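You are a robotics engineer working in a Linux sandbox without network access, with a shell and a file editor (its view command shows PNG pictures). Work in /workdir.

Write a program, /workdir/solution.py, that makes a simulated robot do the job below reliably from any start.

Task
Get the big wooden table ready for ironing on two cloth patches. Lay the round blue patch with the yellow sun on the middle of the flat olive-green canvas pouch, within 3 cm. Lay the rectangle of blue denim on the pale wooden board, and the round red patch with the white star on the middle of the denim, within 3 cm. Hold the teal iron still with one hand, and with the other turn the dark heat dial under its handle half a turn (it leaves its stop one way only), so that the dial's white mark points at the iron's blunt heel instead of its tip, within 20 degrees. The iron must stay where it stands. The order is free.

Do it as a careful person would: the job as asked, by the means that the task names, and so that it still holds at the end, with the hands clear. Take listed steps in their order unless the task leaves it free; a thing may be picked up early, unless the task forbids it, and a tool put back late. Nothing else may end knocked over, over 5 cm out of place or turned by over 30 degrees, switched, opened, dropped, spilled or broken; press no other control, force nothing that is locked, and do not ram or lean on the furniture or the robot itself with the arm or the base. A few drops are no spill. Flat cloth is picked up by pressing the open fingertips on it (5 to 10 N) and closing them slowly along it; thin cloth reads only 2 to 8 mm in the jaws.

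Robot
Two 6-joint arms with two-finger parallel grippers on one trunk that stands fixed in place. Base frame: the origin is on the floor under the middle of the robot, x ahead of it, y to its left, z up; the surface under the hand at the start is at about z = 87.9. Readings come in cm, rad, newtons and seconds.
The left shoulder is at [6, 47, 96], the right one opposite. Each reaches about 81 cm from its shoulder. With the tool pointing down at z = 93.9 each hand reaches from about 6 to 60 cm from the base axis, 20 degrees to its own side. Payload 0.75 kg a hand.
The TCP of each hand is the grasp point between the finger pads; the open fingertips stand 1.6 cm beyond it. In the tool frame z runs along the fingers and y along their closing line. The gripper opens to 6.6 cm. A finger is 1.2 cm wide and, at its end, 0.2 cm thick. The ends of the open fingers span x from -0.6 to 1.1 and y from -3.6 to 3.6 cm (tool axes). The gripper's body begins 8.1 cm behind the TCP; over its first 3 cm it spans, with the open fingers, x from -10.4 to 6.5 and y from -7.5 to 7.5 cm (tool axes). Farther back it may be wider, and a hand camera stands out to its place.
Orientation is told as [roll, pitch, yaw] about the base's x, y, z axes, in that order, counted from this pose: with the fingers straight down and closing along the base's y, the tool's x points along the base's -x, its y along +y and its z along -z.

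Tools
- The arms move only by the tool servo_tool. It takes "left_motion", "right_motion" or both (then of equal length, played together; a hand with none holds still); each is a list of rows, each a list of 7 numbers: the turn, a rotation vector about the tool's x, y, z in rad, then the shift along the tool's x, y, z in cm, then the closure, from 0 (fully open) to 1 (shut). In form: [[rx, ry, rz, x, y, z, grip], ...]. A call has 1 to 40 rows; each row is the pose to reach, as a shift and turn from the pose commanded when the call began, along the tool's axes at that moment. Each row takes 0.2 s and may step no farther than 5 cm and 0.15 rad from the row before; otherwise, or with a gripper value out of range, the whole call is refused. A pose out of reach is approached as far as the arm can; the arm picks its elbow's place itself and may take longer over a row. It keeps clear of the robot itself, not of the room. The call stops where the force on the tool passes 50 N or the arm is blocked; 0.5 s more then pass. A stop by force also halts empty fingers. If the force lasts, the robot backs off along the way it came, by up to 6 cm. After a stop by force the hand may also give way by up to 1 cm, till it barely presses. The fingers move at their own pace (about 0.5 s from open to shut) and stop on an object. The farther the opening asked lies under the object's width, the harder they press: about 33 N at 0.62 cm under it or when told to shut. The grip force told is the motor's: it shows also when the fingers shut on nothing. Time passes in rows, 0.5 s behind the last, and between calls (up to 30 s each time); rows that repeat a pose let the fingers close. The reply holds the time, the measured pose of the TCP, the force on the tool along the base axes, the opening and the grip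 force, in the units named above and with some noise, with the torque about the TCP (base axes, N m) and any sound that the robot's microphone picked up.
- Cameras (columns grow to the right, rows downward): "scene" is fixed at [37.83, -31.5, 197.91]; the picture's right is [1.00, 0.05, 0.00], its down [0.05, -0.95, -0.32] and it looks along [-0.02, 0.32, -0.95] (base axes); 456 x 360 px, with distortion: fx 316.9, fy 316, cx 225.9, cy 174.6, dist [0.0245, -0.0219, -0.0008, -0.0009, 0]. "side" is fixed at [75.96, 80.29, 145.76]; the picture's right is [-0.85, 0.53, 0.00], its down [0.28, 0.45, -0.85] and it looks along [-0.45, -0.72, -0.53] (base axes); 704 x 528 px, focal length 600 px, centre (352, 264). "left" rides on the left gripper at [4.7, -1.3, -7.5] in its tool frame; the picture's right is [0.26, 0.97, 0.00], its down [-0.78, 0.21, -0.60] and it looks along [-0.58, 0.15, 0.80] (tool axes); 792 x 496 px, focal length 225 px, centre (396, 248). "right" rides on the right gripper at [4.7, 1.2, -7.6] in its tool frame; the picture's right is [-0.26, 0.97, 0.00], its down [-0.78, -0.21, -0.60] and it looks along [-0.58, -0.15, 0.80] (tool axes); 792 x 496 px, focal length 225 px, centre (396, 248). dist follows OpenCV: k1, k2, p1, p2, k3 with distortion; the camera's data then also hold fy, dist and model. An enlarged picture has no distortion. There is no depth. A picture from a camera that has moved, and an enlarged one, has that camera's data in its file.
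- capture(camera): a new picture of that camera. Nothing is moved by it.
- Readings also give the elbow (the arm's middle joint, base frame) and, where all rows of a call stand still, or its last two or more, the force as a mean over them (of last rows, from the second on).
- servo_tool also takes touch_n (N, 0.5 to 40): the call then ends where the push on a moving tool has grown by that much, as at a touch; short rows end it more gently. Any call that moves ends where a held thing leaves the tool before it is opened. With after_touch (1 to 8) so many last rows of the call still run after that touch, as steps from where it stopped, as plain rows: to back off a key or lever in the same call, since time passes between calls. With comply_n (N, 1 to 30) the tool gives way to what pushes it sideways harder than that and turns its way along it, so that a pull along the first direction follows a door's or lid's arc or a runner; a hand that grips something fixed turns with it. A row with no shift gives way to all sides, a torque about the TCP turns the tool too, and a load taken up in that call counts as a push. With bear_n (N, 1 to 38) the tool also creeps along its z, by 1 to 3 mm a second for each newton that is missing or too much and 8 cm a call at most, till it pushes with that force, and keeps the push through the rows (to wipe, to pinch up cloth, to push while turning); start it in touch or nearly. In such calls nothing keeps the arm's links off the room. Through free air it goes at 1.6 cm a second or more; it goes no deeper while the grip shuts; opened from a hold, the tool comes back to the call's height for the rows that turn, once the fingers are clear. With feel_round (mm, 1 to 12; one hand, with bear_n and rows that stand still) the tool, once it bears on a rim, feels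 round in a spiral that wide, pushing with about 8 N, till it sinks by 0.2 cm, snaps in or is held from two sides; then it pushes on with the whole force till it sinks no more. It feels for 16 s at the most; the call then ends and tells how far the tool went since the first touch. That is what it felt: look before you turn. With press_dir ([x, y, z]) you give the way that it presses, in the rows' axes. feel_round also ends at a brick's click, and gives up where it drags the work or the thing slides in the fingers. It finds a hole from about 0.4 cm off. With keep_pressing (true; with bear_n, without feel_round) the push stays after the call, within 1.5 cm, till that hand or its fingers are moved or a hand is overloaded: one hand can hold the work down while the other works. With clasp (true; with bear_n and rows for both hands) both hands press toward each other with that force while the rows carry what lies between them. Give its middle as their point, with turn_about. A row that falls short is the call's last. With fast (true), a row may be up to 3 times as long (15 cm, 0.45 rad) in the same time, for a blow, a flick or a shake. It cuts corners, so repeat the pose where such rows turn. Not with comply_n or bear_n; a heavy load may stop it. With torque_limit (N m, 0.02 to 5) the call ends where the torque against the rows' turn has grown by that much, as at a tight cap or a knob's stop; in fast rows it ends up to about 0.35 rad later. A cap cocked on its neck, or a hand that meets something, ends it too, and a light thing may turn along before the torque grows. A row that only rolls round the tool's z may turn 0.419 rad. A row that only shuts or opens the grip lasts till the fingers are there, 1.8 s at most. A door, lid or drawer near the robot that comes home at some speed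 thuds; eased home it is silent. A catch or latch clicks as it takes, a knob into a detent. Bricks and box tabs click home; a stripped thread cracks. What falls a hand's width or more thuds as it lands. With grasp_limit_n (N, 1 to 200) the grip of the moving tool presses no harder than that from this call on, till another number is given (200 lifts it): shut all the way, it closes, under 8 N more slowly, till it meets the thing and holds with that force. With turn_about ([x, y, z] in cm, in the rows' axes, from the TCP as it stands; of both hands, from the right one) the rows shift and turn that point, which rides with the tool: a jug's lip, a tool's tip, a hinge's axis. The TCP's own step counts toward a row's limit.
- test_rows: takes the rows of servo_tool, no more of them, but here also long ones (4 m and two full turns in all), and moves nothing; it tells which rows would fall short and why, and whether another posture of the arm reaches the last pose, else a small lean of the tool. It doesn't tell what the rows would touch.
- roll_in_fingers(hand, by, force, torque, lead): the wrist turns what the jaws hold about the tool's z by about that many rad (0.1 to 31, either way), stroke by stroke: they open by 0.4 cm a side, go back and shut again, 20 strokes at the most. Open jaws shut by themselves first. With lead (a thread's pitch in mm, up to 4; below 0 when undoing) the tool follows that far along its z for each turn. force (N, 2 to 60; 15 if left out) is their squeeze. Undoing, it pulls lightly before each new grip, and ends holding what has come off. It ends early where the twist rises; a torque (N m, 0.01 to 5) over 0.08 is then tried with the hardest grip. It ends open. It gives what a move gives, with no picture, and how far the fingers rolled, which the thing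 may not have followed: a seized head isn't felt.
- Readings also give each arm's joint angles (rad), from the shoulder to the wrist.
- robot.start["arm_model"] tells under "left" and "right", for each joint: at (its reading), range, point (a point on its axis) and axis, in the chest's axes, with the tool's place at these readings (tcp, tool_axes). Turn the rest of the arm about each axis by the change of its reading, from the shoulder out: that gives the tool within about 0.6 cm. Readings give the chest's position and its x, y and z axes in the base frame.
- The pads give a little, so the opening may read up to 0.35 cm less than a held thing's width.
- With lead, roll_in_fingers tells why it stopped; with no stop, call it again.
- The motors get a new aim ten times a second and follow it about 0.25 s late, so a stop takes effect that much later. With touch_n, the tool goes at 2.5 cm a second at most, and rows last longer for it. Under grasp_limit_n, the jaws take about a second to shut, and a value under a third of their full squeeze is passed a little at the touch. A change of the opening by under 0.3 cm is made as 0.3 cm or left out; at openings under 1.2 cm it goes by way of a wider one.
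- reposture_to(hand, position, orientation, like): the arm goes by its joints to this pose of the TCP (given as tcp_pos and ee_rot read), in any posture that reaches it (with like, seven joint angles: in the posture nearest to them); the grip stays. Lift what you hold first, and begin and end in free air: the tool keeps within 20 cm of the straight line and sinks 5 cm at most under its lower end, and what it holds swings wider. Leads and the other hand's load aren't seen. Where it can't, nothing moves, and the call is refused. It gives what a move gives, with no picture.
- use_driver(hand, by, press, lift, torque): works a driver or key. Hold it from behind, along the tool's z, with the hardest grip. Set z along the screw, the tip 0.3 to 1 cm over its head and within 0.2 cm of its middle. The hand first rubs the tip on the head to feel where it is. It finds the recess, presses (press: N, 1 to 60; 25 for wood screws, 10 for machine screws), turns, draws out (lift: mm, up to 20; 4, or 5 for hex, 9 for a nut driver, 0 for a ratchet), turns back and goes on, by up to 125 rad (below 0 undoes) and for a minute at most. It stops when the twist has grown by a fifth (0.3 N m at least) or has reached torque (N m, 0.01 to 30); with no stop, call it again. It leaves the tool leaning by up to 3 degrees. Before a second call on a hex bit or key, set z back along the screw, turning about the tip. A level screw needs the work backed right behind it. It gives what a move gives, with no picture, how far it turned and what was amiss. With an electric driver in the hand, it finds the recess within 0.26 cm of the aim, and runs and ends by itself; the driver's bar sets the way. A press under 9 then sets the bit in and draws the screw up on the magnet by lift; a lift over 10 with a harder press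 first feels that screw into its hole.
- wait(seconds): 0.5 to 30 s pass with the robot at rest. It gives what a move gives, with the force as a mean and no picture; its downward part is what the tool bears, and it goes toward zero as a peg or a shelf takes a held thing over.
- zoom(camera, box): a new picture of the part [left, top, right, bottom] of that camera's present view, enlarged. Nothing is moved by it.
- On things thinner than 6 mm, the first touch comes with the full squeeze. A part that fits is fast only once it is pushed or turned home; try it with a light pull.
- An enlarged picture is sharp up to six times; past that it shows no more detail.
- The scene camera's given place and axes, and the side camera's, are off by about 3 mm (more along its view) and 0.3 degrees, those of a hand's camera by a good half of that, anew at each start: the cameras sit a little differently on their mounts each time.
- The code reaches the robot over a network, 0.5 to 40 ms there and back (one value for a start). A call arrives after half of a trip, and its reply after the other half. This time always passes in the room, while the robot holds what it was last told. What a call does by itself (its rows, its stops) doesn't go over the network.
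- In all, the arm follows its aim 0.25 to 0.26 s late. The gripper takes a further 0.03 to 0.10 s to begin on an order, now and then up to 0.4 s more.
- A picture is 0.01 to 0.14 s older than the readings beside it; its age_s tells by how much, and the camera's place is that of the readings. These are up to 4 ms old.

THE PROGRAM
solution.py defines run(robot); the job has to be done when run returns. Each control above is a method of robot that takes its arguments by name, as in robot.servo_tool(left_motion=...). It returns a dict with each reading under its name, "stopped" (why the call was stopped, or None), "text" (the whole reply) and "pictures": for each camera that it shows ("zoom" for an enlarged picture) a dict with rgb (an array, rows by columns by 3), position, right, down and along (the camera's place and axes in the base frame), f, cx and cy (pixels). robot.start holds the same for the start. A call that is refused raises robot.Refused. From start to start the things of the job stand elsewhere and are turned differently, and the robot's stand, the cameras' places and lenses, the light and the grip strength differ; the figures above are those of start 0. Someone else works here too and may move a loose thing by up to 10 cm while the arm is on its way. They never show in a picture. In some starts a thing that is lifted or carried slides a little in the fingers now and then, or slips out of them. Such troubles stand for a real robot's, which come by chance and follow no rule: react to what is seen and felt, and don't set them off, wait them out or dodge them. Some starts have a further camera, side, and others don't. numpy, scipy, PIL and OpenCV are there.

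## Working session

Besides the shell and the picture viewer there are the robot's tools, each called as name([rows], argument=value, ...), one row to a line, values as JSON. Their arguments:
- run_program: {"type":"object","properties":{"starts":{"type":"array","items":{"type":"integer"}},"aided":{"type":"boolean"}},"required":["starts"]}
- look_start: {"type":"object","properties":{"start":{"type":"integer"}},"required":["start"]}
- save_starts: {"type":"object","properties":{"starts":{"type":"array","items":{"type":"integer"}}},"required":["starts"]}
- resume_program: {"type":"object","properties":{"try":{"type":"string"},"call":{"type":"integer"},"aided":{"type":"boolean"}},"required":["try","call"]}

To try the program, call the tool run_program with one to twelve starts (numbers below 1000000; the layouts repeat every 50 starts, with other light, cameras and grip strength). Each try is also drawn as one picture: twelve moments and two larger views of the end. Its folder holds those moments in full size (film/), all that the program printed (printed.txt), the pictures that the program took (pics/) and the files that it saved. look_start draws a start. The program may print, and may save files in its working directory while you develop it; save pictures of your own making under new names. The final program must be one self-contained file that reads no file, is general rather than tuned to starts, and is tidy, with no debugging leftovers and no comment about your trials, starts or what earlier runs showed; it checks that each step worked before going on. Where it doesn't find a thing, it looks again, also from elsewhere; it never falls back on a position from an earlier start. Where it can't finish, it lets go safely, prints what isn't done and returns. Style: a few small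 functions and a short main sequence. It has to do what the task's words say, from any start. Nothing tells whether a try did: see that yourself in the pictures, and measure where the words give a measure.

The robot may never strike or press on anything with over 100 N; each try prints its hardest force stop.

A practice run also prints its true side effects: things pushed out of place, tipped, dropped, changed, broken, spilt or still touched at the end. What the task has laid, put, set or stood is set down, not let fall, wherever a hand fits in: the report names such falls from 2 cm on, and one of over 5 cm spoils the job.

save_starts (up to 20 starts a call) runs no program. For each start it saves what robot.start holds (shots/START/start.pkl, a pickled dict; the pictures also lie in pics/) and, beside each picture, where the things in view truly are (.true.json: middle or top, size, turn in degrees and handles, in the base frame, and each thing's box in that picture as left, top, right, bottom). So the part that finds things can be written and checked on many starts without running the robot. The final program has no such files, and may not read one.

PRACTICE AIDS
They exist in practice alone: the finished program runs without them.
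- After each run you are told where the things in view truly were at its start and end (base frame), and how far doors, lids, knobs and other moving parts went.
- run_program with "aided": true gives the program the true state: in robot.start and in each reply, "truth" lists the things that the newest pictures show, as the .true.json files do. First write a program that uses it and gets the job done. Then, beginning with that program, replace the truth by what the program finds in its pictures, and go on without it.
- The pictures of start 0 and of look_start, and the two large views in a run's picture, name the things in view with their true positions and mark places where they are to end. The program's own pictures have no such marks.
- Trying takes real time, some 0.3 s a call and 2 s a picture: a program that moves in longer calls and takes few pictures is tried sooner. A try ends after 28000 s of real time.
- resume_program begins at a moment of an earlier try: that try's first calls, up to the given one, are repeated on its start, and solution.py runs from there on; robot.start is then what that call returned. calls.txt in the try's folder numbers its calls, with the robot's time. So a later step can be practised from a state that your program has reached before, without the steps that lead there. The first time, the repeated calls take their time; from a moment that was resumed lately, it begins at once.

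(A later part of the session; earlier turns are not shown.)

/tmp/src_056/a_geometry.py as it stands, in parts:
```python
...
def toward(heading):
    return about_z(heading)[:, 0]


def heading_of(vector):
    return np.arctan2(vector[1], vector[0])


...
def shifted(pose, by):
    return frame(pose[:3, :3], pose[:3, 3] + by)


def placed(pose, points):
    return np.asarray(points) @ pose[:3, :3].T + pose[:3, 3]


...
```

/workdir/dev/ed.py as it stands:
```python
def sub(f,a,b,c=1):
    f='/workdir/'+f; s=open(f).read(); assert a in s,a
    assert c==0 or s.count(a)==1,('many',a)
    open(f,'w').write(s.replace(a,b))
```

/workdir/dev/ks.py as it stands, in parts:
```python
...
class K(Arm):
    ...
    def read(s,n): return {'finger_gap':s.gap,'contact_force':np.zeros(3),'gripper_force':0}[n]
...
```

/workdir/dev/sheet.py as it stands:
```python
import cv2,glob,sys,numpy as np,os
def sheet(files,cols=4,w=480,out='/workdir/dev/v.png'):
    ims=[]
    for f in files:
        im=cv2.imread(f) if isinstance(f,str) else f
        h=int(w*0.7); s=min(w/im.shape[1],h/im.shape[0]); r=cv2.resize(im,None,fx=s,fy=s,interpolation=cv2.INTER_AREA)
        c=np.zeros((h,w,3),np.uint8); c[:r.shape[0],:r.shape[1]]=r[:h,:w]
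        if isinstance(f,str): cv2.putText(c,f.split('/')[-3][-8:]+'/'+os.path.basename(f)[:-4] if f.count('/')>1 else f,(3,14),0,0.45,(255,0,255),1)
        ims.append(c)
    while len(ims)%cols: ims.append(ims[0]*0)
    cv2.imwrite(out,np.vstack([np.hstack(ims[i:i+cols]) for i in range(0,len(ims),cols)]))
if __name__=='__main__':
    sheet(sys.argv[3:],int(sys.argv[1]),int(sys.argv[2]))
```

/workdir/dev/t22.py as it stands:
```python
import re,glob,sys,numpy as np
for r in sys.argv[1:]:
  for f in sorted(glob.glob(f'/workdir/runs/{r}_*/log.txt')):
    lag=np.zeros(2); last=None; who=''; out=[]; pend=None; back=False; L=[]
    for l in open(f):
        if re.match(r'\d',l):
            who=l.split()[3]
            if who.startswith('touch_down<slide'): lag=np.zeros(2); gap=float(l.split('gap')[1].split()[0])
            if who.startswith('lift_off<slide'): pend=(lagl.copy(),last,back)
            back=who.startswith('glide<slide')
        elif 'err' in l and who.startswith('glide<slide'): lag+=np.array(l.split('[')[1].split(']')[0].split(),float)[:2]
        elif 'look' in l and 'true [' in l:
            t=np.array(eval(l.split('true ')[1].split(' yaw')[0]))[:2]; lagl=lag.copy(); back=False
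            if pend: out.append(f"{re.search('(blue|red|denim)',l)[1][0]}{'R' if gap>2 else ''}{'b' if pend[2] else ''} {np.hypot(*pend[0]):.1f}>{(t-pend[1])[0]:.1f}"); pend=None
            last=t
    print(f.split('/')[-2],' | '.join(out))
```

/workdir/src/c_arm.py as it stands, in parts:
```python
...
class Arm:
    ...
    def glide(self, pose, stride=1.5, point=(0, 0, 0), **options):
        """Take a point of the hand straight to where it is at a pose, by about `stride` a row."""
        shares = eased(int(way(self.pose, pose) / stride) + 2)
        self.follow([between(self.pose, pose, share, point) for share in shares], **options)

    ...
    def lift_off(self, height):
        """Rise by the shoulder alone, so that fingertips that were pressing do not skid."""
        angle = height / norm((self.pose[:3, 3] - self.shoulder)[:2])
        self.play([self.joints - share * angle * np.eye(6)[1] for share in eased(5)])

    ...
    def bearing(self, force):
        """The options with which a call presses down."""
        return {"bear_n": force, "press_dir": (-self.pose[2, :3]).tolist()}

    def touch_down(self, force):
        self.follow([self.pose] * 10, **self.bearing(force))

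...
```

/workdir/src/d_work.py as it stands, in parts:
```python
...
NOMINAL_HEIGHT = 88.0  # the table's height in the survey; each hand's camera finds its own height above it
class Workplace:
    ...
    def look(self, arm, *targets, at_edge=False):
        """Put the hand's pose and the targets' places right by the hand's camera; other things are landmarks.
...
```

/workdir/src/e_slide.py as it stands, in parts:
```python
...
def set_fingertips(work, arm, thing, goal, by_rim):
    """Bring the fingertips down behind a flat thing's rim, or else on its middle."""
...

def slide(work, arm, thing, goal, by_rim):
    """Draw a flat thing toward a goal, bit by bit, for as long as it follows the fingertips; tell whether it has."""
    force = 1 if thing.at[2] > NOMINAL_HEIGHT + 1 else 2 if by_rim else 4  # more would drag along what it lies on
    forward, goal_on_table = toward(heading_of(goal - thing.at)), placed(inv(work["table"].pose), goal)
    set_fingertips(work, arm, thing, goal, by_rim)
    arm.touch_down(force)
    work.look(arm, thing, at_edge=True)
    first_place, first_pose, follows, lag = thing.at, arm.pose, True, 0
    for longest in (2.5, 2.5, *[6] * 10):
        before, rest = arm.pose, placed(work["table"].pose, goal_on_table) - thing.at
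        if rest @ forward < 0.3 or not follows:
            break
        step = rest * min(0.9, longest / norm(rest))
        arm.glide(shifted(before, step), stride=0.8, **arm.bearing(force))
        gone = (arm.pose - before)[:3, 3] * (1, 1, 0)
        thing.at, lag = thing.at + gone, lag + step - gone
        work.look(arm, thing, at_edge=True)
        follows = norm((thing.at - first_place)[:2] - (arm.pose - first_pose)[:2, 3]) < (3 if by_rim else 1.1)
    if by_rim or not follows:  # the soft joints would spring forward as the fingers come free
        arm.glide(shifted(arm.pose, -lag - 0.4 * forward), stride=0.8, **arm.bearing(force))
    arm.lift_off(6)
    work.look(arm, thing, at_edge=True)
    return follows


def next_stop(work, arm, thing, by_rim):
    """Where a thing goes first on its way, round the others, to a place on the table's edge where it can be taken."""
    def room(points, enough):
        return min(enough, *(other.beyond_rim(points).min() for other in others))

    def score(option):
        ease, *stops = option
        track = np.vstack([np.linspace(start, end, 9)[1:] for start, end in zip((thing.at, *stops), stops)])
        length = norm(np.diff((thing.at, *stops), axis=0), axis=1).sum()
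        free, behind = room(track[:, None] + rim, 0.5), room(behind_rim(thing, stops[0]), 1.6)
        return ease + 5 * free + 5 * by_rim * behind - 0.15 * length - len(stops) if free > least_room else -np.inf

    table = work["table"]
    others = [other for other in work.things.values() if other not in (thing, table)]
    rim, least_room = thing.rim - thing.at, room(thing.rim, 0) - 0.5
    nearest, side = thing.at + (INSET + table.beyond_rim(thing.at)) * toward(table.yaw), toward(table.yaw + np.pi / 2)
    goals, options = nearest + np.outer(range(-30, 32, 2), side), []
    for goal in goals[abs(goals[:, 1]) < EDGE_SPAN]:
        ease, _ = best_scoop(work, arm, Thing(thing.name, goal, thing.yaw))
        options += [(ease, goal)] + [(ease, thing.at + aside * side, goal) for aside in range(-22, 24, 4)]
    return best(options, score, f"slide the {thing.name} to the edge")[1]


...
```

```bash
cd /workdir; python3 - <<'E'
import sys,re; sys.path.insert(0,'dev')
from ed import sub
F='src/e_slide.py'
s=open(F).read()
a=s.index('def slide(work'); b=s.index('def next_stop')
s=s[:a]+'''def slide(work, arm, thing, goal, by_rim):
    """Draw a flat thing toward a goal, bit by bit, for as long as it follows the fingertips; tell whether it has."""
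    def rest():
        return placed(work["table"].pose, goal_on_table) - thing.at

    force = 1 if thing.at[2] > NOMINAL_HEIGHT + 1 else 2 if by_rim else 4  # more would drag along what it lies on
    forward, goal_on_table = toward(heading_of(goal - thing.at)), placed(inv(work["table"].pose), goal)
    set_fingertips(work, arm, thing, goal, by_rim)
    arm.touch_down(force)
    work.look(arm, thing, at_edge=True)
    first_place, first_pose, lag = thing.at, arm.pose, 0
    for longest in (2.5, 2.5, *[6] * 10):
        before, step = arm.pose, rest() * min(0.9, longest / norm(rest()))
        arm.glide(shifted(before, step), stride=0.8, **arm.bearing(force))
        gone = (arm.pose - before)[:3, 3] * (1, 1, 0)
        thing.at, lag = thing.at + gone, lag + step - gone
        work.look(arm, thing, at_edge=True)
        follows = norm((thing.at - first_place)[:2] - (arm.pose - first_pose)[:2, 3]) < (3 if by_rim else 1.1)
        if rest() @ forward < 0.3 or not follows:
            break
    if by_rim or not follows:  # the soft joints would spring forward as the fingers come free
        arm.glide(shifted(arm.pose, -lag - 0.4 * forward), stride=0.8, **arm.bearing(force))
    arm.lift_off(6)
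    work.look(arm, thing, at_edge=True)
    return follows


'''+s[b:]
open(F,'w').write(s)
E
dev/mk m6
```

```text
1336 solution.py
```

run_program(starts=[105,59,110,61,66,67,69,70,72,74,77,79], aided=true)

```text
start 105: the program ran to its end; ended at 529 s after 294 calls; force stops 0; side effects: none; picture: runs/060_start105/film.png
truly, at the start (base frame, cm): iron-on patch middle [32.9, 46.1, 87.4], turned -10.0 degrees; stiff canvas pouch middle [45.9, 36.0, 88.3], turned -1.0 degrees; stiffened denim cuff middle [42.8, -33.6, 87.4], turned -70.0 degrees; sanded sign board middle [57.4, -18.3, 88.3], turned -83.0 degrees; sew-on patch middle [39.6, -10.8, 87.4], turned -148.0 degrees; iron middle [43.5, 15.3, 94.8], turned 13.0 degrees; iron heat dial middle [45.0, 15.6, 95.2], turned to 0.0 degrees (shut 0.0, open 270.0)
truly, at the end (base frame, cm): iron-on patch middle [46.8, 36.1, 89.4], turned -21.0 degrees; stiff canvas pouch middle [46.3, 36.0, 88.3], turned -1.0 degrees; stiffened denim cuff middle [57.8, -18.1, 89.4], turned -61.0 degrees; sanded sign board middle [57.4, -18.3, 88.3], turned -83.0 degrees; sew-on patch middle [58.1, -18.3, 89.7], turned 175.0 degrees; iron middle [43.6, 15.2, 94.8], turned 13.0 degrees; iron heat dial middle [45.0, 15.5, 95.2], turned to 179.8 degrees (shut 0.0, open 270.0)
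truly, parts that move: iron heat dial turns from 0 (shut) to 270 (open) degrees: 0 at the start, 0 to 182.2 on the way, 179.8 at the end
The table is ready for ironing.

start 59: the program ran to its end; ended at 516 s after 272 calls; force stops 0; side effects: none; picture: runs/060_start59/film.png
truly, at the start (base frame, cm): iron-on patch middle [36.8, 36.1, 87.8], turned -38.0 degrees; stiff canvas pouch middle [53.4, 33.3, 88.7], turned 91.0 degrees; stiffened denim cuff middle [39.8, -38.4, 87.8], turned 134.0 degrees; sanded sign board middle [55.5, -25.3, 88.7], turned -90.0 degrees; sew-on patch middle [32.3, -6.2, 87.8], turned -176.0 degrees; iron middle [46.8, 6.9, 95.2], turned 75.0 degrees; iron heat dial middle [47.2, 8.3, 95.6], turned to 0.0 degrees (shut 0.0, open 270.0)
truly, at the end (base frame, cm): iron-on patch middle [51.3, 32.5, 89.8], turned -38.0 degrees; stiff canvas pouch middle [53.4, 33.3, 88.7], turned 91.0 degrees; stiffened denim cuff middle [55.4, -25.6, 89.8], turned 129.0 degrees; sanded sign board middle [55.5, -25.3, 88.7], turned -90.0 degrees; sew-on patch middle [55.6, -26.2, 90.1], turned 152.0 degrees; iron middle [46.7, 6.8, 95.2], turned 74.0 degrees; iron heat dial middle [47.1, 8.3, 95.6], turned to 180.0 degrees (shut 0.0, open 270.0)
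truly, parts that move: iron heat dial turns from 0 (shut) to 270 (open) degrees: 0 at the start, 0 to 180.1 on the way, 180 at the end; yarn winder crank turns from 0 (shut) to 360 (open) degrees: 0 at the start, 0 to 0 on the way, 0 at the end; yarn winder spindle turns from 0 (shut) to 360 (open) degrees: 0 at the start, 0 to 0 on the way, 0 at the end; bobbin winder power switch turns from 0 (shut) to 90 (open) degrees: 0 at the start, 0 to 0 on the way, 0 at the end
The table is ready for ironing.

start 110: the program ran to its end; ended at 503 s after 282 calls; force stops 0; side effects: none; picture: runs/060_start110/film.png
truly, at the start (base frame, cm): iron-on patch middle [40.7, 34.1, 88.9], turned -121.0 degrees; stiff canvas pouch middle [57.4, 33.7, 89.7], turned -105.0 degrees; stiffened denim cuff middle [34.4, -28.1, 88.9], turned 176.0 degrees; sanded sign board middle [50.4, -27.2, 89.7], turned -96.0 degrees; sew-on patch middle [37.8, -15.0, 88.9], turned 7.0 degrees; iron middle [41.1, 4.1, 96.3], turned 82.0 degrees; iron heat dial middle [41.4, 5.6, 96.6], turned to 0.0 degrees (shut 0.0, open 270.0); yarn core middle [61.9, -50.7, 91.2], turned -96.0 degrees; yarn core middle [62.6, -44.7, 91.2], turned -96.0 degrees; thread cone middle [63.1, -57.8, 94.5], turned -147.0 degrees; yarn core middle [63.3, -38.7, 91.2], turned -96.0 degrees
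truly, at the end (base frame, cm): iron-on patch middle [57.6, 34.0, 90.9], turned -114.0 degrees; stiff canvas pouch middle [57.4, 33.7, 89.7], turned -105.0 degrees; stiffened denim cuff middle [50.6, -26.9, 90.9], turned -179.0 degrees; sanded sign board middle [50.4, -27.2, 89.7], turned -96.0 degrees; sew-on patch middle [51.2, -27.0, 91.2], turned -15.0 degrees; iron middle [41.4, 3.8, 96.3], turned 81.0 degrees; iron heat dial middle [41.6, 5.3, 96.6], turned to 180.1 degrees (shut 0.0, open 270.0)
truly, parts that move: iron heat dial turns from 0 (shut) to 270 (open) degrees: 0 at the start, 0 to 180.1 on the way, 180.1 at the end; yarn winder crank turns from 0 (shut) to 360 (open) degrees: 0 at the start, 0 to 0 on the way, 0 at the end
The table is ready for ironing.

start 61: the program ran to its end; ended at 974 s after 374 calls; force stops 0; side effects: none; picture: runs/060_start61/film.png
truly, at the start (base frame, cm): iron-on patch middle [39.3, 49.8, 89.1], turned -78.0 degrees; stiff canvas pouch middle [52.7, 39.7, 90.0], turned -176.0 degrees; stiffened denim cuff middle [37.0, -20.9, 89.1], turned -132.0 degrees; sanded sign board middle [52.9, -15.3, 90.0], turned -91.0 degrees; sew-on patch middle [36.1, -6.6, 89.1], turned 52.0 degrees; iron middle [45.8, 6.7, 96.5], turned -9.0 degrees; iron heat dial middle [47.3, 6.5, 96.9], turned to 0.0 degrees (shut 0.0, open 270.0); thread cone middle [68.3, -44.6, 94.7], turned -142.0 degrees
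truly, at the end (base frame, cm): iron-on patch middle [53.5, 39.9, 91.1], turned -78.0 degrees; stiff canvas pouch middle [52.7, 39.7, 90.0], turned -176.0 degrees; stiffened denim cuff middle [53.3, -15.7, 91.1], turned -91.0 degrees; sanded sign board middle [52.9, -15.3, 90.0], turned -91.0 degrees; sew-on patch middle [53.4, -16.2, 91.4], turned 12.0 degrees; iron middle [45.5, 7.6, 96.5], turned -13.0 degrees; iron heat dial middle [46.9, 7.3, 96.9], turned to 0.0 degrees (shut 0.0, open 270.0)
truly, parts that move: iron heat dial turns from 0 (shut) to 270 (open) degrees: 0 at the start, 0 to 0 on the way, 0 at the end; yarn winder crank turns from 0 (shut) to 360 (open) degrees: 0 at the start, 0 to 0 on the way, 0 at the end; yarn winder spindle turns from 0 (shut) to 360 (open) degrees: 0 at the start, 0 to 0 on the way, 0 at the end
Setback: the iron is not where it was.
Setback: the iron is not where it was.
Setback: the iron is not where it was.
Setback: the iron is not where it was.
Setback: the iron is not where it was.
Setback: the iron is not where it was.
Setback: the iron is not where it was.
Not done: dial.

start 66: the program ran to its end; ended at 516 s after 280 calls; force stops 0; side effects: none; picture: runs/060_start66/film.png
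truly, at the start (base frame, cm): iron-on patch middle [36.3, 37.1, 89.1], turned -103.0 degrees; stiff canvas pouch middle [58.9, 36.6, 89.9], turned 90.0 degrees; stiffened denim cuff middle [38.6, -25.9, 89.1], turned -133.0 degrees; sanded sign board middle [58.5, -24.3, 89.9], turned -90.0 degrees; sew-on patch middle [44.5, -15.4, 89.1], turned -90.0 degrees; iron middle [44.3, -1.1, 96.5], turned -165.0 degrees; iron heat dial middle [42.8, -1.6, 96.8], turned to 0.0 degrees (shut 0.0, open 270.0)
truly, at the end (base frame, cm): iron-on patch middle [58.7, 36.5, 91.1], turned -102.0 degrees; stiff canvas pouch middle [58.9, 36.6, 89.9], turned 90.0 degrees; stiffened denim cuff middle [58.4, -24.8, 91.1], turned -126.0 degrees; sanded sign board middle [58.5, -24.3, 89.9], turned -90.0 degrees; sew-on patch middle [58.6, -25.1, 91.4], turned -106.0 degrees; iron middle [44.1, -1.4, 96.5], turned -164.0 degrees; iron heat dial middle [42.7, -1.8, 96.8], turned to 179.9 degrees (shut 0.0, open 270.0)
truly, parts that move: iron heat dial turns from 0 (shut) to 270 (open) degrees: 0 at the start, 0 to 179.9 on the way, 179.9 at the end; yarn winder crank turns from 0 (shut) to 360 (open) degrees: 0 at the start, 0 to 0 on the way, 0 at the end
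The table is ready for ironing.

start 67: the program ran to its end; ended at 506 s after 281 calls; force stops 0; side effects: none; picture: runs/060_start67/film.png
truly, at the start (base frame, cm): iron-on patch middle [43.9, 45.2, 89.1], turned -89.0 degrees; stiff canvas pouch middle [54.4, 33.5, 90.0], turned -95.0 degrees; stiffened denim cuff middle [33.4, -25.4, 89.1], turned -115.0 degrees; sanded sign board middle [49.2, -24.3, 90.0], turned -95.0 degrees; sew-on patch middle [33.3, -12.8, 89.1], turned 46.0 degrees; iron middle [49.7, 5.5, 96.5], turned -107.0 degrees; iron heat dial middle [49.3, 4.0, 96.9], turned to 0.0 degrees (shut 0.0, open 270.0); yarn core middle [61.2, -47.5, 91.5], turned -95.0 degrees; thread cone middle [62.6, -54.6, 94.7], turned -146.0 degrees; yarn core middle [61.8, -41.5, 91.5], turned -95.0 degrees; yarn core middle [62.3, -35.5, 91.5], turned -95.0 degrees; leather label middle [65.1, 40.5, 89.1], turned -93.0 degrees; leather label middle [65.8, 49.0, 89.1], turned -95.0 degrees
truly, at the end (base frame, cm): iron-on patch middle [54.8, 33.3, 91.1], turned -90.0 degrees; stiff canvas pouch middle [54.4, 33.5, 90.0], turned -95.0 degrees; stiffened denim cuff middle [49.8, -24.1, 91.1], turned -90.0 degrees; sanded sign board middle [49.2, -24.3, 90.0], turned -95.0 degrees; sew-on patch middle [50.9, -24.2, 91.4], turned 37.0 degrees; iron middle [49.7, 5.2, 96.5], turned -107.0 degrees; iron heat dial middle [49.3, 3.8, 96.9], turned to 180.3 degrees (shut 0.0, open 270.0)
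truly, parts that move: iron heat dial turns from 0 (shut) to 270 (open) degrees: 0 at the start, 0 to 183.2 on the way, 180.3 at the end; yarn winder crank turns from 0 (shut) to 360 (open) degrees: 0 at the start, 0 to 0 on the way, 0 at the end
The table is ready for ironing.

start 69: the program ran to its end; ended at 620 s after 370 calls; force stops 0; side effects: none; picture: runs/060_start69/film.png
truly, at the start (base frame, cm): iron-on patch middle [38.9, 47.8, 87.7], turned -143.0 degrees; stiff canvas pouch middle [47.4, 35.2, 88.6], turned -174.0 degrees; stiffened denim cuff middle [36.7, -26.7, 87.7], turned -16.0 degrees; sanded sign board middle [51.1, -21.7, 88.6], turned -91.0 degrees; sew-on patch middle [34.1, -12.3, 87.7], turned 93.0 degrees; iron middle [43.8, 6.5, 95.1], turned -40.0 degrees; iron heat dial middle [44.9, 5.6, 95.5], turned to 0.0 degrees (shut 0.0, open 270.0); yarn core middle [64.9, -43.9, 90.1], turned -91.0 degrees; thread cone middle [66.8, -50.9, 93.3], turned -141.0 degrees; yarn core middle [65.0, -37.9, 90.1], turned -91.0 degrees
truly, at the end (base frame, cm): iron-on patch middle [48.4, 35.5, 89.7], turned -152.0 degrees; stiff canvas pouch middle [47.4, 35.2, 88.6], turned -174.0 degrees; stiffened denim cuff middle [51.7, -22.3, 89.7], turned 4.0 degrees; sanded sign board middle [51.1, -21.7, 88.6], turned -91.0 degrees; sew-on patch middle [52.1, -22.7, 90.0], turned 60.0 degrees; iron middle [44.0, 6.9, 95.1], turned -45.0 degrees; iron heat dial middle [45.0, 5.9, 95.5], turned to 180.2 degrees (shut 0.0, open 270.0)
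truly, parts that move: iron heat dial turns from 0 (shut) to 270 (open) degrees: 0 at the start, 0 to 180.4 on the way, 180.2 at the end; bobbin winder power switch turns from 0 (shut) to 90 (open) degrees: 0 at the start, 0 to 0 on the way, 0 at the end; yarn winder crank turns from 0 (shut) to 360 (open) degrees: 0 at the start, 0 to 0 on the way, 0 at the end; yarn winder spindle turns from 0 (shut) to 360 (open) degrees: 0 at the start, 0 to 0 on the way, 0 at the end
The table is ready for ironing.

start 70: the program ran to its end; ended at 574 s after 317 calls; force stops 0; side effects: none; picture: runs/060_start70/film.png
truly, at the start (base frame, cm): iron-on patch middle [33.2, 43.8, 88.0], turned -101.0 degrees; stiff canvas pouch middle [46.3, 37.6, 88.8], turned 95.0 degrees; stiffened denim cuff middle [34.2, -28.3, 88.0], turned 26.0 degrees; sanded sign board middle [48.5, -19.3, 88.8], turned -92.0 degrees; sew-on patch middle [35.5, -15.5, 88.0], turned -14.0 degrees; iron middle [41.5, 13.1, 95.4], turned 14.0 degrees; iron heat dial middle [42.9, 13.4, 95.7], turned to 0.0 degrees (shut 0.0, open 270.0); thread cone middle [65.4, -45.6, 93.6], turned -138.0 degrees; yarn core middle [63.1, -38.6, 90.3], turned -88.0 degrees; yarn core middle [62.9, -32.6, 90.3], turned -88.0 degrees; thread cone middle [62.0, 19.4, 93.6], turned 116.0 degrees; thread cone middle [62.3, 10.4, 93.6], turned 29.0 degrees
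truly, at the end (base frame, cm): iron-on patch middle [46.6, 37.9, 90.0], turned -110.0 degrees; stiff canvas pouch middle [46.3, 37.6, 88.8], turned 95.0 degrees; stiffened denim cuff middle [48.8, -19.8, 90.0], turned 54.0 degrees; sanded sign board middle [48.5, -19.3, 88.8], turned -92.0 degrees; sew-on patch middle [49.2, -20.1, 90.3], turned -28.0 degrees; iron middle [41.5, 13.0, 95.4], turned 14.0 degrees; iron heat dial middle [42.9, 13.4, 95.7], turned to 180.2 degrees (shut 0.0, open 270.0); leather label middle [55.2, 66.1, 88.0], turned -88.0 degrees; leather label middle [55.5, 57.6, 88.0], turned -88.0 degrees; badge blank with artwork middle [55.0, 75.5, 88.6], turned -88.0 degrees
truly, parts that move: iron heat dial turns from 0 (shut) to 270 (open) degrees: 0 at the start, 0 to 180.5 on the way, 180.2 at the end; yarn winder crank turns from 0 (shut) to 360 (open) degrees: 0 at the start, 0 to 0 on the way, 0 at the end; yarn winder spindle turns from 0 (shut) to 360 (open) degrees: 0 at the start, 0 to 0 on the way, 0 at the end; arbor press ram slides from 0 (shut) to 61 (open) mm: -0 at the start, -0 to -0 on the way, -0 at the end
The table is ready for ironing.

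start 72: the program ran to its end; ended at 504 s after 291 calls; force stops 0; side effects: none; picture: runs/060_start72/film.png
truly, at the start (base frame, cm): iron-on patch middle [33.5, 38.7, 87.3], turned -20.0 degrees; stiff canvas pouch middle [50.4, 42.1, 88.2], turned -98.0 degrees; stiffened denim cuff middle [37.2, -22.2, 87.3], turned -57.0 degrees; sanded sign board middle [53.1, -18.8, 88.2], turned -88.0 degrees; sew-on patch middle [35.9, -10.1, 87.3], turned -42.0 degrees; iron middle [43.1, 19.7, 94.7], turned 1.0 degrees; iron heat dial middle [44.6, 19.7, 95.1], turned to 0.0 degrees (shut 0.0, open 270.0)
truly, at the end (base frame, cm): iron-on patch middle [51.1, 42.4, 89.3], turned -25.0 degrees; stiff canvas pouch middle [50.4, 42.1, 88.2], turned -98.0 degrees; stiffened denim cuff middle [53.3, -19.7, 89.3], turned -48.0 degrees; sanded sign board middle [53.1, -18.8, 88.2], turned -88.0 degrees; sew-on patch middle [54.2, -20.1, 89.6], turned -82.0 degrees; iron middle [43.3, 19.5, 94.7], turned 0.0 degrees; iron heat dial middle [44.8, 19.5, 95.1], turned to 179.8 degrees (shut 0.0, open 270.0)
truly, parts that move: iron heat dial turns from 0 (shut) to 270 (open) degrees: 0 at the start, 0 to 179.8 on the way, 179.8 at the end; yarn winder crank turns from 0 (shut) to 360 (open) degrees: 0 at the start, 0 to 0 on the way, 0 at the end
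The table is ready for ironing.

start 74: the program ran to its end; ended at 571 s after 310 calls; force stops 0; side effects: none; picture: runs/060_start74/film.png
truly, at the start (base frame, cm): iron-on patch middle [37.6, 26.3, 87.7], turned 64.0 degrees; stiff canvas pouch middle [57.3, 35.6, 88.5], turned -74.0 degrees; stiffened denim cuff middle [40.3, -38.6, 87.7], turned -121.0 degrees; sanded sign board middle [61.4, -25.7, 88.5], turned -88.0 degrees; sew-on patch middle [44.5, -15.4, 87.7], turned -171.0 degrees; iron middle [58.7, 4.8, 95.1], turned 90.0 degrees; iron heat dial middle [58.7, 6.3, 95.4], turned to 0.0 degrees (shut 0.0, open 270.0)
truly, at the end (base frame, cm): iron-on patch middle [57.6, 35.8, 89.7], turned 83.0 degrees; stiff canvas pouch middle [57.3, 35.6, 88.5], turned -74.0 degrees; stiffened denim cuff middle [61.9, -26.0, 89.7], turned -104.0 degrees; sanded sign board middle [61.4, -25.7, 88.5], turned -88.0 degrees; sew-on patch middle [62.0, -26.5, 90.0], turned 151.0 degrees; iron middle [58.9, 4.7, 95.1], turned 90.0 degrees; iron heat dial middle [58.8, 6.2, 95.4], turned to 180.1 degrees (shut 0.0, open 270.0)
truly, parts that move: iron heat dial turns from 0 (shut) to 270 (open) degrees: 0 at the start, 0 to 180.1 on the way, 180.1 at the end; yarn winder crank turns from 0 (shut) to 360 (open) degrees: 0 at the start, 0 to 0 on the way, 0 at the end
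Setback: the denim is not where it was.
The table is ready for ironing.

start 77: the program ran to its end; ended at 646 s after 369 calls; force stops 0; side effects: none; picture: runs/060_start77/film.png
truly, at the start (base frame, cm): iron-on patch middle [29.9, 29.0, 88.1], turned 58.0 degrees; stiff canvas pouch middle [45.0, 38.3, 89.0], turned 110.0 degrees; stiffened denim cuff middle [39.8, -39.6, 88.1], turned -89.0 degrees; sanded sign board middle [54.6, -40.0, 89.0], turned -84.0 degrees; sew-on patch middle [49.5, -20.0, 88.1], turned -88.0 degrees; iron middle [43.3, 4.1, 95.5], turned 33.0 degrees; iron heat dial middle [44.5, 5.0, 95.9], turned to 0.0 degrees (shut 0.0, open 270.0); leather label middle [55.4, 47.8, 88.1], turned -83.0 degrees; leather label middle [54.4, 56.2, 88.1], turned -84.0 degrees; leather label middle [56.4, 39.3, 88.1], turned -82.0 degrees; leather label middle [61.9, 48.5, 88.1], turned -84.0 degrees; leather label middle [60.9, 57.0, 88.1], turned -81.0 degrees
truly, at the end (base frame, cm): iron-on patch middle [45.8, 38.5, 90.1], turned 61.0 degrees; stiff canvas pouch middle [45.0, 38.2, 89.0], turned 110.0 degrees; stiffened denim cuff middle [55.5, -40.2, 90.1], turned -104.0 degrees; sanded sign board middle [54.6, -40.0, 89.0], turned -84.0 degrees; sew-on patch middle [55.8, -40.7, 90.4], turned -153.0 degrees; iron middle [42.9, 4.2, 95.5], turned 31.0 degrees; iron heat dial middle [44.2, 4.9, 95.9], turned to 180.3 degrees (shut 0.0, open 270.0); badge blank with artwork middle [52.0, 78.2, 88.7], turned -83.0 degrees; leather label middle [54.4, 56.2, 88.1], turned -84.0 degrees
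truly, parts that move: iron heat dial turns from 0 (shut) to 270 (open) degrees: 0 at the start, 0 to 180.6 on the way, 180.3 at the end
Setback: the denim is not where it was.
The table is ready for ironing.

start 79: the program ran to its end; ended at 570 s after 321 calls; force stops 0; side effects: none; picture: runs/060_start79/film.png
truly, at the start (base frame, cm): iron-on patch middle [35.0, 39.2, 87.9], turned -59.0 degrees; stiff canvas pouch middle [53.6, 35.5, 88.8], turned -96.0 degrees; stiffened denim cuff middle [37.2, -27.1, 87.9], turned 149.0 degrees; sanded sign board middle [58.3, -23.5, 88.8], turned -87.0 degrees; sew-on patch middle [49.2, -5.3, 87.9], turned 31.0 degrees; iron middle [46.3, 13.0, 95.4], turned 19.0 degrees; iron heat dial middle [47.7, 13.5, 95.7], turned to 0.0 degrees (shut 0.0, open 270.0)
truly, at the end (base frame, cm): iron-on patch middle [53.9, 35.5, 89.9], turned -60.0 degrees; stiff canvas pouch middle [53.6, 35.6, 88.8], turned -96.0 degrees; stiffened denim cuff middle [59.5, -23.1, 89.9], turned 127.0 degrees; sanded sign board middle [58.5, -23.4, 88.8], turned -86.0 degrees; sew-on patch middle [59.7, -23.9, 90.2], turned -1.0 degrees; iron middle [45.8, 13.5, 95.4], turned 19.0 degrees; iron heat dial middle [47.2, 14.0, 95.7], turned to 179.7 degrees (shut 0.0, open 270.0)
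truly, parts that move: iron heat dial turns from 0 (shut) to 270 (open) degrees: 0 at the start, 0 to 200.4 on the way, 179.7 at the end; yarn winder crank turns from 0 (shut) to 360 (open) degrees: 0 at the start, 0 to 0 on the way, 0 at the end; yarn winder spindle turns from 0 (shut) to 360 (open) degrees: 0 at the start, 0 to 0 on the way, 0 at the end; bobbin winder start button slides from 0 (shut) to 4 (open) mm: -0 at the start, -0 to -0 on the way, -0 at the end; bobbin winder power switch turns from 0 (shut) to 90 (open) degrees: 0 at the start, 0 to 0 on the way, 0 at the end
The table is ready for ironing.
```

```bash
cd /workdir; dev/sm 060 | grep "==\|PUT\|SETB" | sed -E 's/^([0-9]+) .*PUT/\1/' | paste -sd' ' | sed 's/== /\n/g'; python3 dev/t22.py 060
```

```text
060_start105 189 blu [ 0.5 -0. ] [2.7 3.6 1.1] 1.21 239 den [0.4 0.2] [4.3 6.8 3.9] 1.2 287 red [ 0.3 -0.1] [2.1 3.6 0.8] 1.21 
060_start110 174 blu [0.3 0.2] [2.5 3.6 1. ] 1.2 222 den [0.3 0.2] [2.1 4.3 1.3] 1.2 275 red [0.6 0.2] [2.  3.6 0.7] 1.21 
060_start59 161 blu [-2.2 -0.3] [2.4 3.6 1. ] 1.21 217 den [-0.1 -0.3] [4.4 6.9 4. ] 1.21 265 red [ 0.5 -0.4] [1.5 3.6 0.5] 1.2 
060_start61 28 SETBACK the iron is not where it was 56 SETBACK the iron is not where it was 86 SETBACK the iron is not where it was 114 SETBACK the iron is not where it was 147 SETBACK the iron is not where it was 178 SETBACK the iron is not where it was 206 SETBACK the iron is not where it was 270 blu [ 0.8 -0. ] [2.8 3.6 1.2] 1.19 318 den [ 0.4 -0.4] [3.  5.5 2.4] 1.21 367 red [ 0.3 -0.4] [1.6 3.6 0.5] 1.2 
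060_start66 170 blu [-0.2 -0. ] [2.4 3.6 1. ] 1.21 221 den [-0.1 -0.4] [4.3 6.9 3.9] 1.21 273 red [ 0.3 -0.2] [2.6 3.6 1.1] 1.21 
060_start67 178 blu [ 0.3 -0.3] [2.6 3.6 1.1] 1.21 223 den [0.6 0.2] [3.  5.5 2.4] 1.2 274 red [1.1 0.2] [1.8 3.6 0.6] 1.21 
060_start69 266 blu [1. 0.] [2.7 3.6 1.1] 1.2 314 den [ 0.5 -0.6] [1.9 4.3 1.1] 1.2 363 red [ 0.5 -0.2] [2.  3.6 0.8] 1.2 
060_start70 194 blu [0.4 0.2] [2.7 3.6 1.1] 1.21 243 den [ 0.3 -0.5] [4.4 6.9 4. ] 1.21 310 red [ 0.5 -0.2] [2.  3.6 0.7] 1.21 
060_start72 182 blu [0.8 0.1] [2.4 3.6 0.9] 1.21 232 den [ 0.2 -0.9] [4.2 6.8 3.9] 1.21 284 red [1.  0.1] [1.9 3.6 0.7] 1.21 
060_start74 175 blu [0.3 0.1] [2.2 3.6 0.9] 1.2 188 SETBACK the denim is not where it was 250 den [ 0.6 -0.2] [3.  5.5 2.4] 1.2 303 red [ 0.2 -0.5] [1.7 3.6 0.6] 1.21 
060_start77 212 blu [0.8 0.1] [2.4 3.6 1. ] 1.21 226 SETBACK the denim is not where it was 304 den [0.9 0. ] [3.  5.5 2.6] 1.2 362 red [ 0.6 -0.2] [2.  3.6 0.7] 1.21 
060_start79 202 blu [ 0.3 -0.2] [2.4 3.6 0.9] 1.2 256 den [1.  0.3] [4.4 6.9 4. ] 1.21 314 red [ 0.6 -0.6] [1.8 3.6 0.6] 1.2
060_start105 b 0.6>0.0 | d 0.5>-0.3 | r 0.6>-0.1
060_start110 b 0.6>-0.1 | d 0.7>-0.3 | r 0.4>-0.3
060_start59 b 0.6>-0.3 | d 0.5>-0.3 | r 0.8>-0.2
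060_start61 b 0.4>0.0 | d 0.4>-0.1 | r 0.6>-0.3
060_start66 b 0.8>-0.3 | d 0.4>-0.1 | r 0.7>-0.3
060_start67 b 0.2>-0.2 | d 0.3>-0.2 | r 0.2>-0.2
060_start69 b 0.9>-0.3 | d 0.8>-0.3 | rb 0.5>0.1
060_start70 bb 0.6>0.1 | bRb 0.4>0.0 | d 0.5>-0.2 | rb 0.8>0.0 | rRb 0.7>0.0
060_start72 b 1.0>-0.3 | d 0.4>-0.1 | r 1.3>-0.4
060_start74 b 1.0>-0.3 | d 0.4>-0.1 | r 0.6>-0.2
060_start77 b 0.3>-0.2 | db 1.0>0.0 | dRb 1.0>-0.1 | r 0.7>-0.3
060_start79 b 0.3>-0.2 | d 0.4>0.0 | r 0.5>-0.2
```

```bash
cd /workdir; awk '/^[0-9]/{n=$1} n<=207' runs/060_start61/log.txt | grep "look\|SETB" | sed -E 's/ tilt 0//; s/  +/ /g; s/, /,/g' | cut -c1-150 | head -32; n=$(grep -B1 SETBACK runs/060_start61/log.txt | grep look | awk '{printf "runs/060_start61/fit%03d.jpg\n",$2}' | head -4); python3 dev/sheet.py 2 780 $n
```

```text
 look 7 [-0.8 -0.1 -0.6] [ 0.5 -1.6 1.6] iron m0.78 s0.96 at [45.6 6.7] 351 d0.2 true [45.8,6.7,96.5] yaw -9.0 |tab 0.9 0.4 |pou 1.0 1.0 |boa 0.7 0.4 
 look 8 [-0.1 0.1 -0. ] [-0. -0.2 0.1] iron m0.78 s0.85 at [45.6 6.6] 351 d0.1 true [45.8,6.7,96.5] yaw -9.0 |tab 0.9 0.4 |pou 1.0 1.0 |boa 0.8 0.3 |b
 look 9 [-0.1 0.1 -0.1] [-0.1 -0.3 -0. ] iron m0.78 s0.81 at [45.5 6.6] 351 d0.1 true [45.8,6.7,96.5] yaw -9.0 |tab 1.0 0.4 |pou 1.0 1.0 |boa 0.9 0.2 
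 look 10 [ 0.1 0.5 -0.6] [ 1.2 -0.2 1. ] iron m0.22 s0.84 at [45.2 5.8] 350 d0.8 true [45.8,6.9,96.5] yaw -10.0 |boa 0.0 0.3
 look 11 [ 0.1 0.5 -0.6] [ 1.1 -0.2 1. ] iron m0.21 s0.84 at [45.2 5.8] 350 d0.8 true [45.8,6.9,96.5] yaw -10.0 |boa 0.0 0.3
SETBACK the iron is not where it was
 look 18 [ 0. -0. -0.] [-0.1 0.5 0. ] iron m0.82 s0.95 at [45.5 6.8] 351 d0.2 true [45.8,6.9,96.5] yaw -10.0 |tab 0.9 0.3 |pou 1.0 1.0 |boa 0.9 0.3 |b
 look 19 [0.1 0. 0.1] [ 0.1 -0.2 0. ] iron m0.80 s0.86 at [45.5 6.8] 351 d0.0 true [45.8,6.9,96.5] yaw -10.0 |tab 0.9 0.4 |pou 1.0 1.0 |boa 0.7 0.3 |b
 look 20 [-0.1 0. -0. ] [-0.1 -0.2 -0.1] iron m0.79 s0.81 at [45.4 6.8] 351 d0.0 true [45.8,6.9,96.5] yaw -10.0 |tab 1.0 0.4 |pou 1.0 1.0 |boa 0.9 0.2
 look 21 [0.1 0. 0.1] [3.2 0.6 0.7] iron m0.28 s0.84 at [45.2 6.6] 352 d0.3 true [45.7,7.0,96.5] yaw -11.0 |tab 0.7 0.1 |boa 0.1 0.4 |den 0.0 0.4
 look 22 [ 0. 0.1 -0.1] [2.7 0.3 0.5] iron m0.23 s0.84 at [45.1 6.6] 352 d0.4 true [45.7,7.0,96.5] yaw -11.0 |tab 0.7 0.1 |boa 0.1 0.4 |den 0.0 0.3
SETBACK the iron is not where it was
 look 29 [-0. -0. 0.1] [0. 0.3 0.2] iron m0.81 s0.95 at [45.4 7. ] 350 d0.2 true [45.7,7.0,96.5] yaw -11.0 |tab 0.9 0.3 |pou 1.0 1.0 |boa 0.9 0.3 |blu
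 look 30 [ 0.1 0. -0. ] [ 0.1 -0.1 -0.1] iron m0.77 s0.86 at [45.4 6.9] 350 d0.1 true [45.7,7.0,96.5] yaw -11.0 |tab 0.9 0.4 |pou 1.0 1.0 |boa 0.8 0.3
 look 31 [-0.1 0.1 -0. ] [-0.1 -0.3 -0. ] iron m0.75 s0.81 at [45.4 6.9] 350 d0.0 true [45.7,7.0,96.5] yaw -11.0 |tab 1.0 0.4 |pou 1.0 1.0 |boa 0.8 0.
 look 32 [0. 0.2 0.3] [ 2.6 -0.9 0.4] iron m0.24 s0.82 at [45. 6.7] 351 d0.5 true [45.6,7.2,96.5] yaw -12.0 |tab 0.7 0.1 |boa 0.1 0.4 |den 0.0 0.5
 look 33 [-0.1 0.2 -0.5] [ 2.3 -0.9 0.2] iron m0.23 s0.81 at [45. 6.9] 351 d0.4 true [45.6,7.2,96.5] yaw -12.0 |tab 0.8 0.1 |boa 0.1 0.4 |den 0.0 0.3
SETBACK the iron is not where it was
 look 40 [ 0. -0.1 0. ] [0. 0.3 0.2] iron m0.83 s0.96 at [45.3 7.2] 349 d0.2 true [45.6,7.2,96.5] yaw -12.0 |tab 0.9 0.3 |pou 1.0 1.0 |boa 0.7 0.4 |bl
 look 41 [ 0.1 0. -0.1] [-0. -0.1 -0. ] iron m0.79 s0.86 at [45.3 7.1] 349 d0.1 true [45.6,7.2,96.5] yaw -12.0 |tab 0.9 0.4 |pou 0.9 1.0 |boa 0.7 0.3 
 look 42 [-0.1 0.1 0. ] [ 0. -0.2 0. ] iron m0.76 s0.80 at [45.3 7.1] 349 d0.1 true [45.6,7.2,96.5] yaw -12.0 |tab 1.0 0.4 |pou 1.0 1.0 |boa 0.7 0.2 |
 look 43 [ 0.1 0.5 -0.1] [ 2.3 -0.2 0.8] iron m0.22 s0.84 at [44.9 6.7] 347 d0.6 true [45.6,7.3,96.5] yaw -12.0 |tab 0.7 0.1 |boa 0.1 0.4 |den 0.0 0.3
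 look 44 [ 0.1 0.4 -0.2] [2.1 0.1 1. ] iron m0.23 s0.84 at [45. 6.5] 348 d0.7 true [45.6,7.3,96.5] yaw -12.0 |tab 0.7 0.1 |boa 0.1 0.4 |den 0.0 0.3
SETBACK the iron is not where it was
 look 51 [ 0. -0.1 -0. ] [0. 0.3 0.1] iron m0.81 s0.95 at [45.2 7.3] 349 d0.2 true [45.6,7.3,96.5] yaw -12.0 |tab 0.9 0.3 |pou 1.0 1.0 |boa 0.7 0.4 |b
 look 52 [ 0. 0. -0.] [ 0. -0.1 -0.1] iron m0.79 s0.84 at [45.2 7.2] 348 d0.1 true [45.6,7.3,96.5] yaw -12.0 |tab 0.9 0.4 |pou 1.0 1.0 |boa 0.9 0.2 |b
 look 53 [-0.1 0.1 0.1] [-0. -0.2 -0. ] iron m0.74 s0.79 at [45.2 7.2] 348 d0.0 true [45.6,7.3,96.5] yaw -12.0 |tab 1.0 0.4 |pou 0.9 1.0 |boa 1.0 0.2 
 look 54 [ 0.1 0.2 -0.3] [ 2.7 -0.6 0.4] iron m0.22 s0.82 at [44.9 7.1] 350 d0.3 true [45.6,7.4,96.5] yaw -12.0 |tab 0.8 0.1 |boa 0.0 0.4 |den 0.0 0.3
 look 55 [ 0.2 0.5 -0.1] [2.6 0.4 0.9] iron m0.24 s0.83 at [44.8 6.7] 348 d0.7 true [45.6,7.4,96.5] yaw -12.0 |tab 0.7 0.1 |boa 0.0 0.4 |den 0.0 0.3
SETBACK the iron is not where it was
 look 62 [ 0. -0. -0.1] [-0.1 0.4 0.1] iron m0.82 s0.94 at [45.2 7.3] 348 d0.2 true [45.6,7.4,96.5] yaw -12.0 |tab 0.9 0.3 |pou 1.0 1.0 |boa 0.9 0.3 |
 look 63 [ 0.1 -0. 0.1] [ 0.1 -0.2 -0.1] iron m0.78 s0.85 at [45.2 7.2] 348 d0.0 true [45.6,7.4,96.5] yaw -12.0 |tab 0.9 0.4 |pou 1.0 1.0 |boa 0.9 0.2
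```

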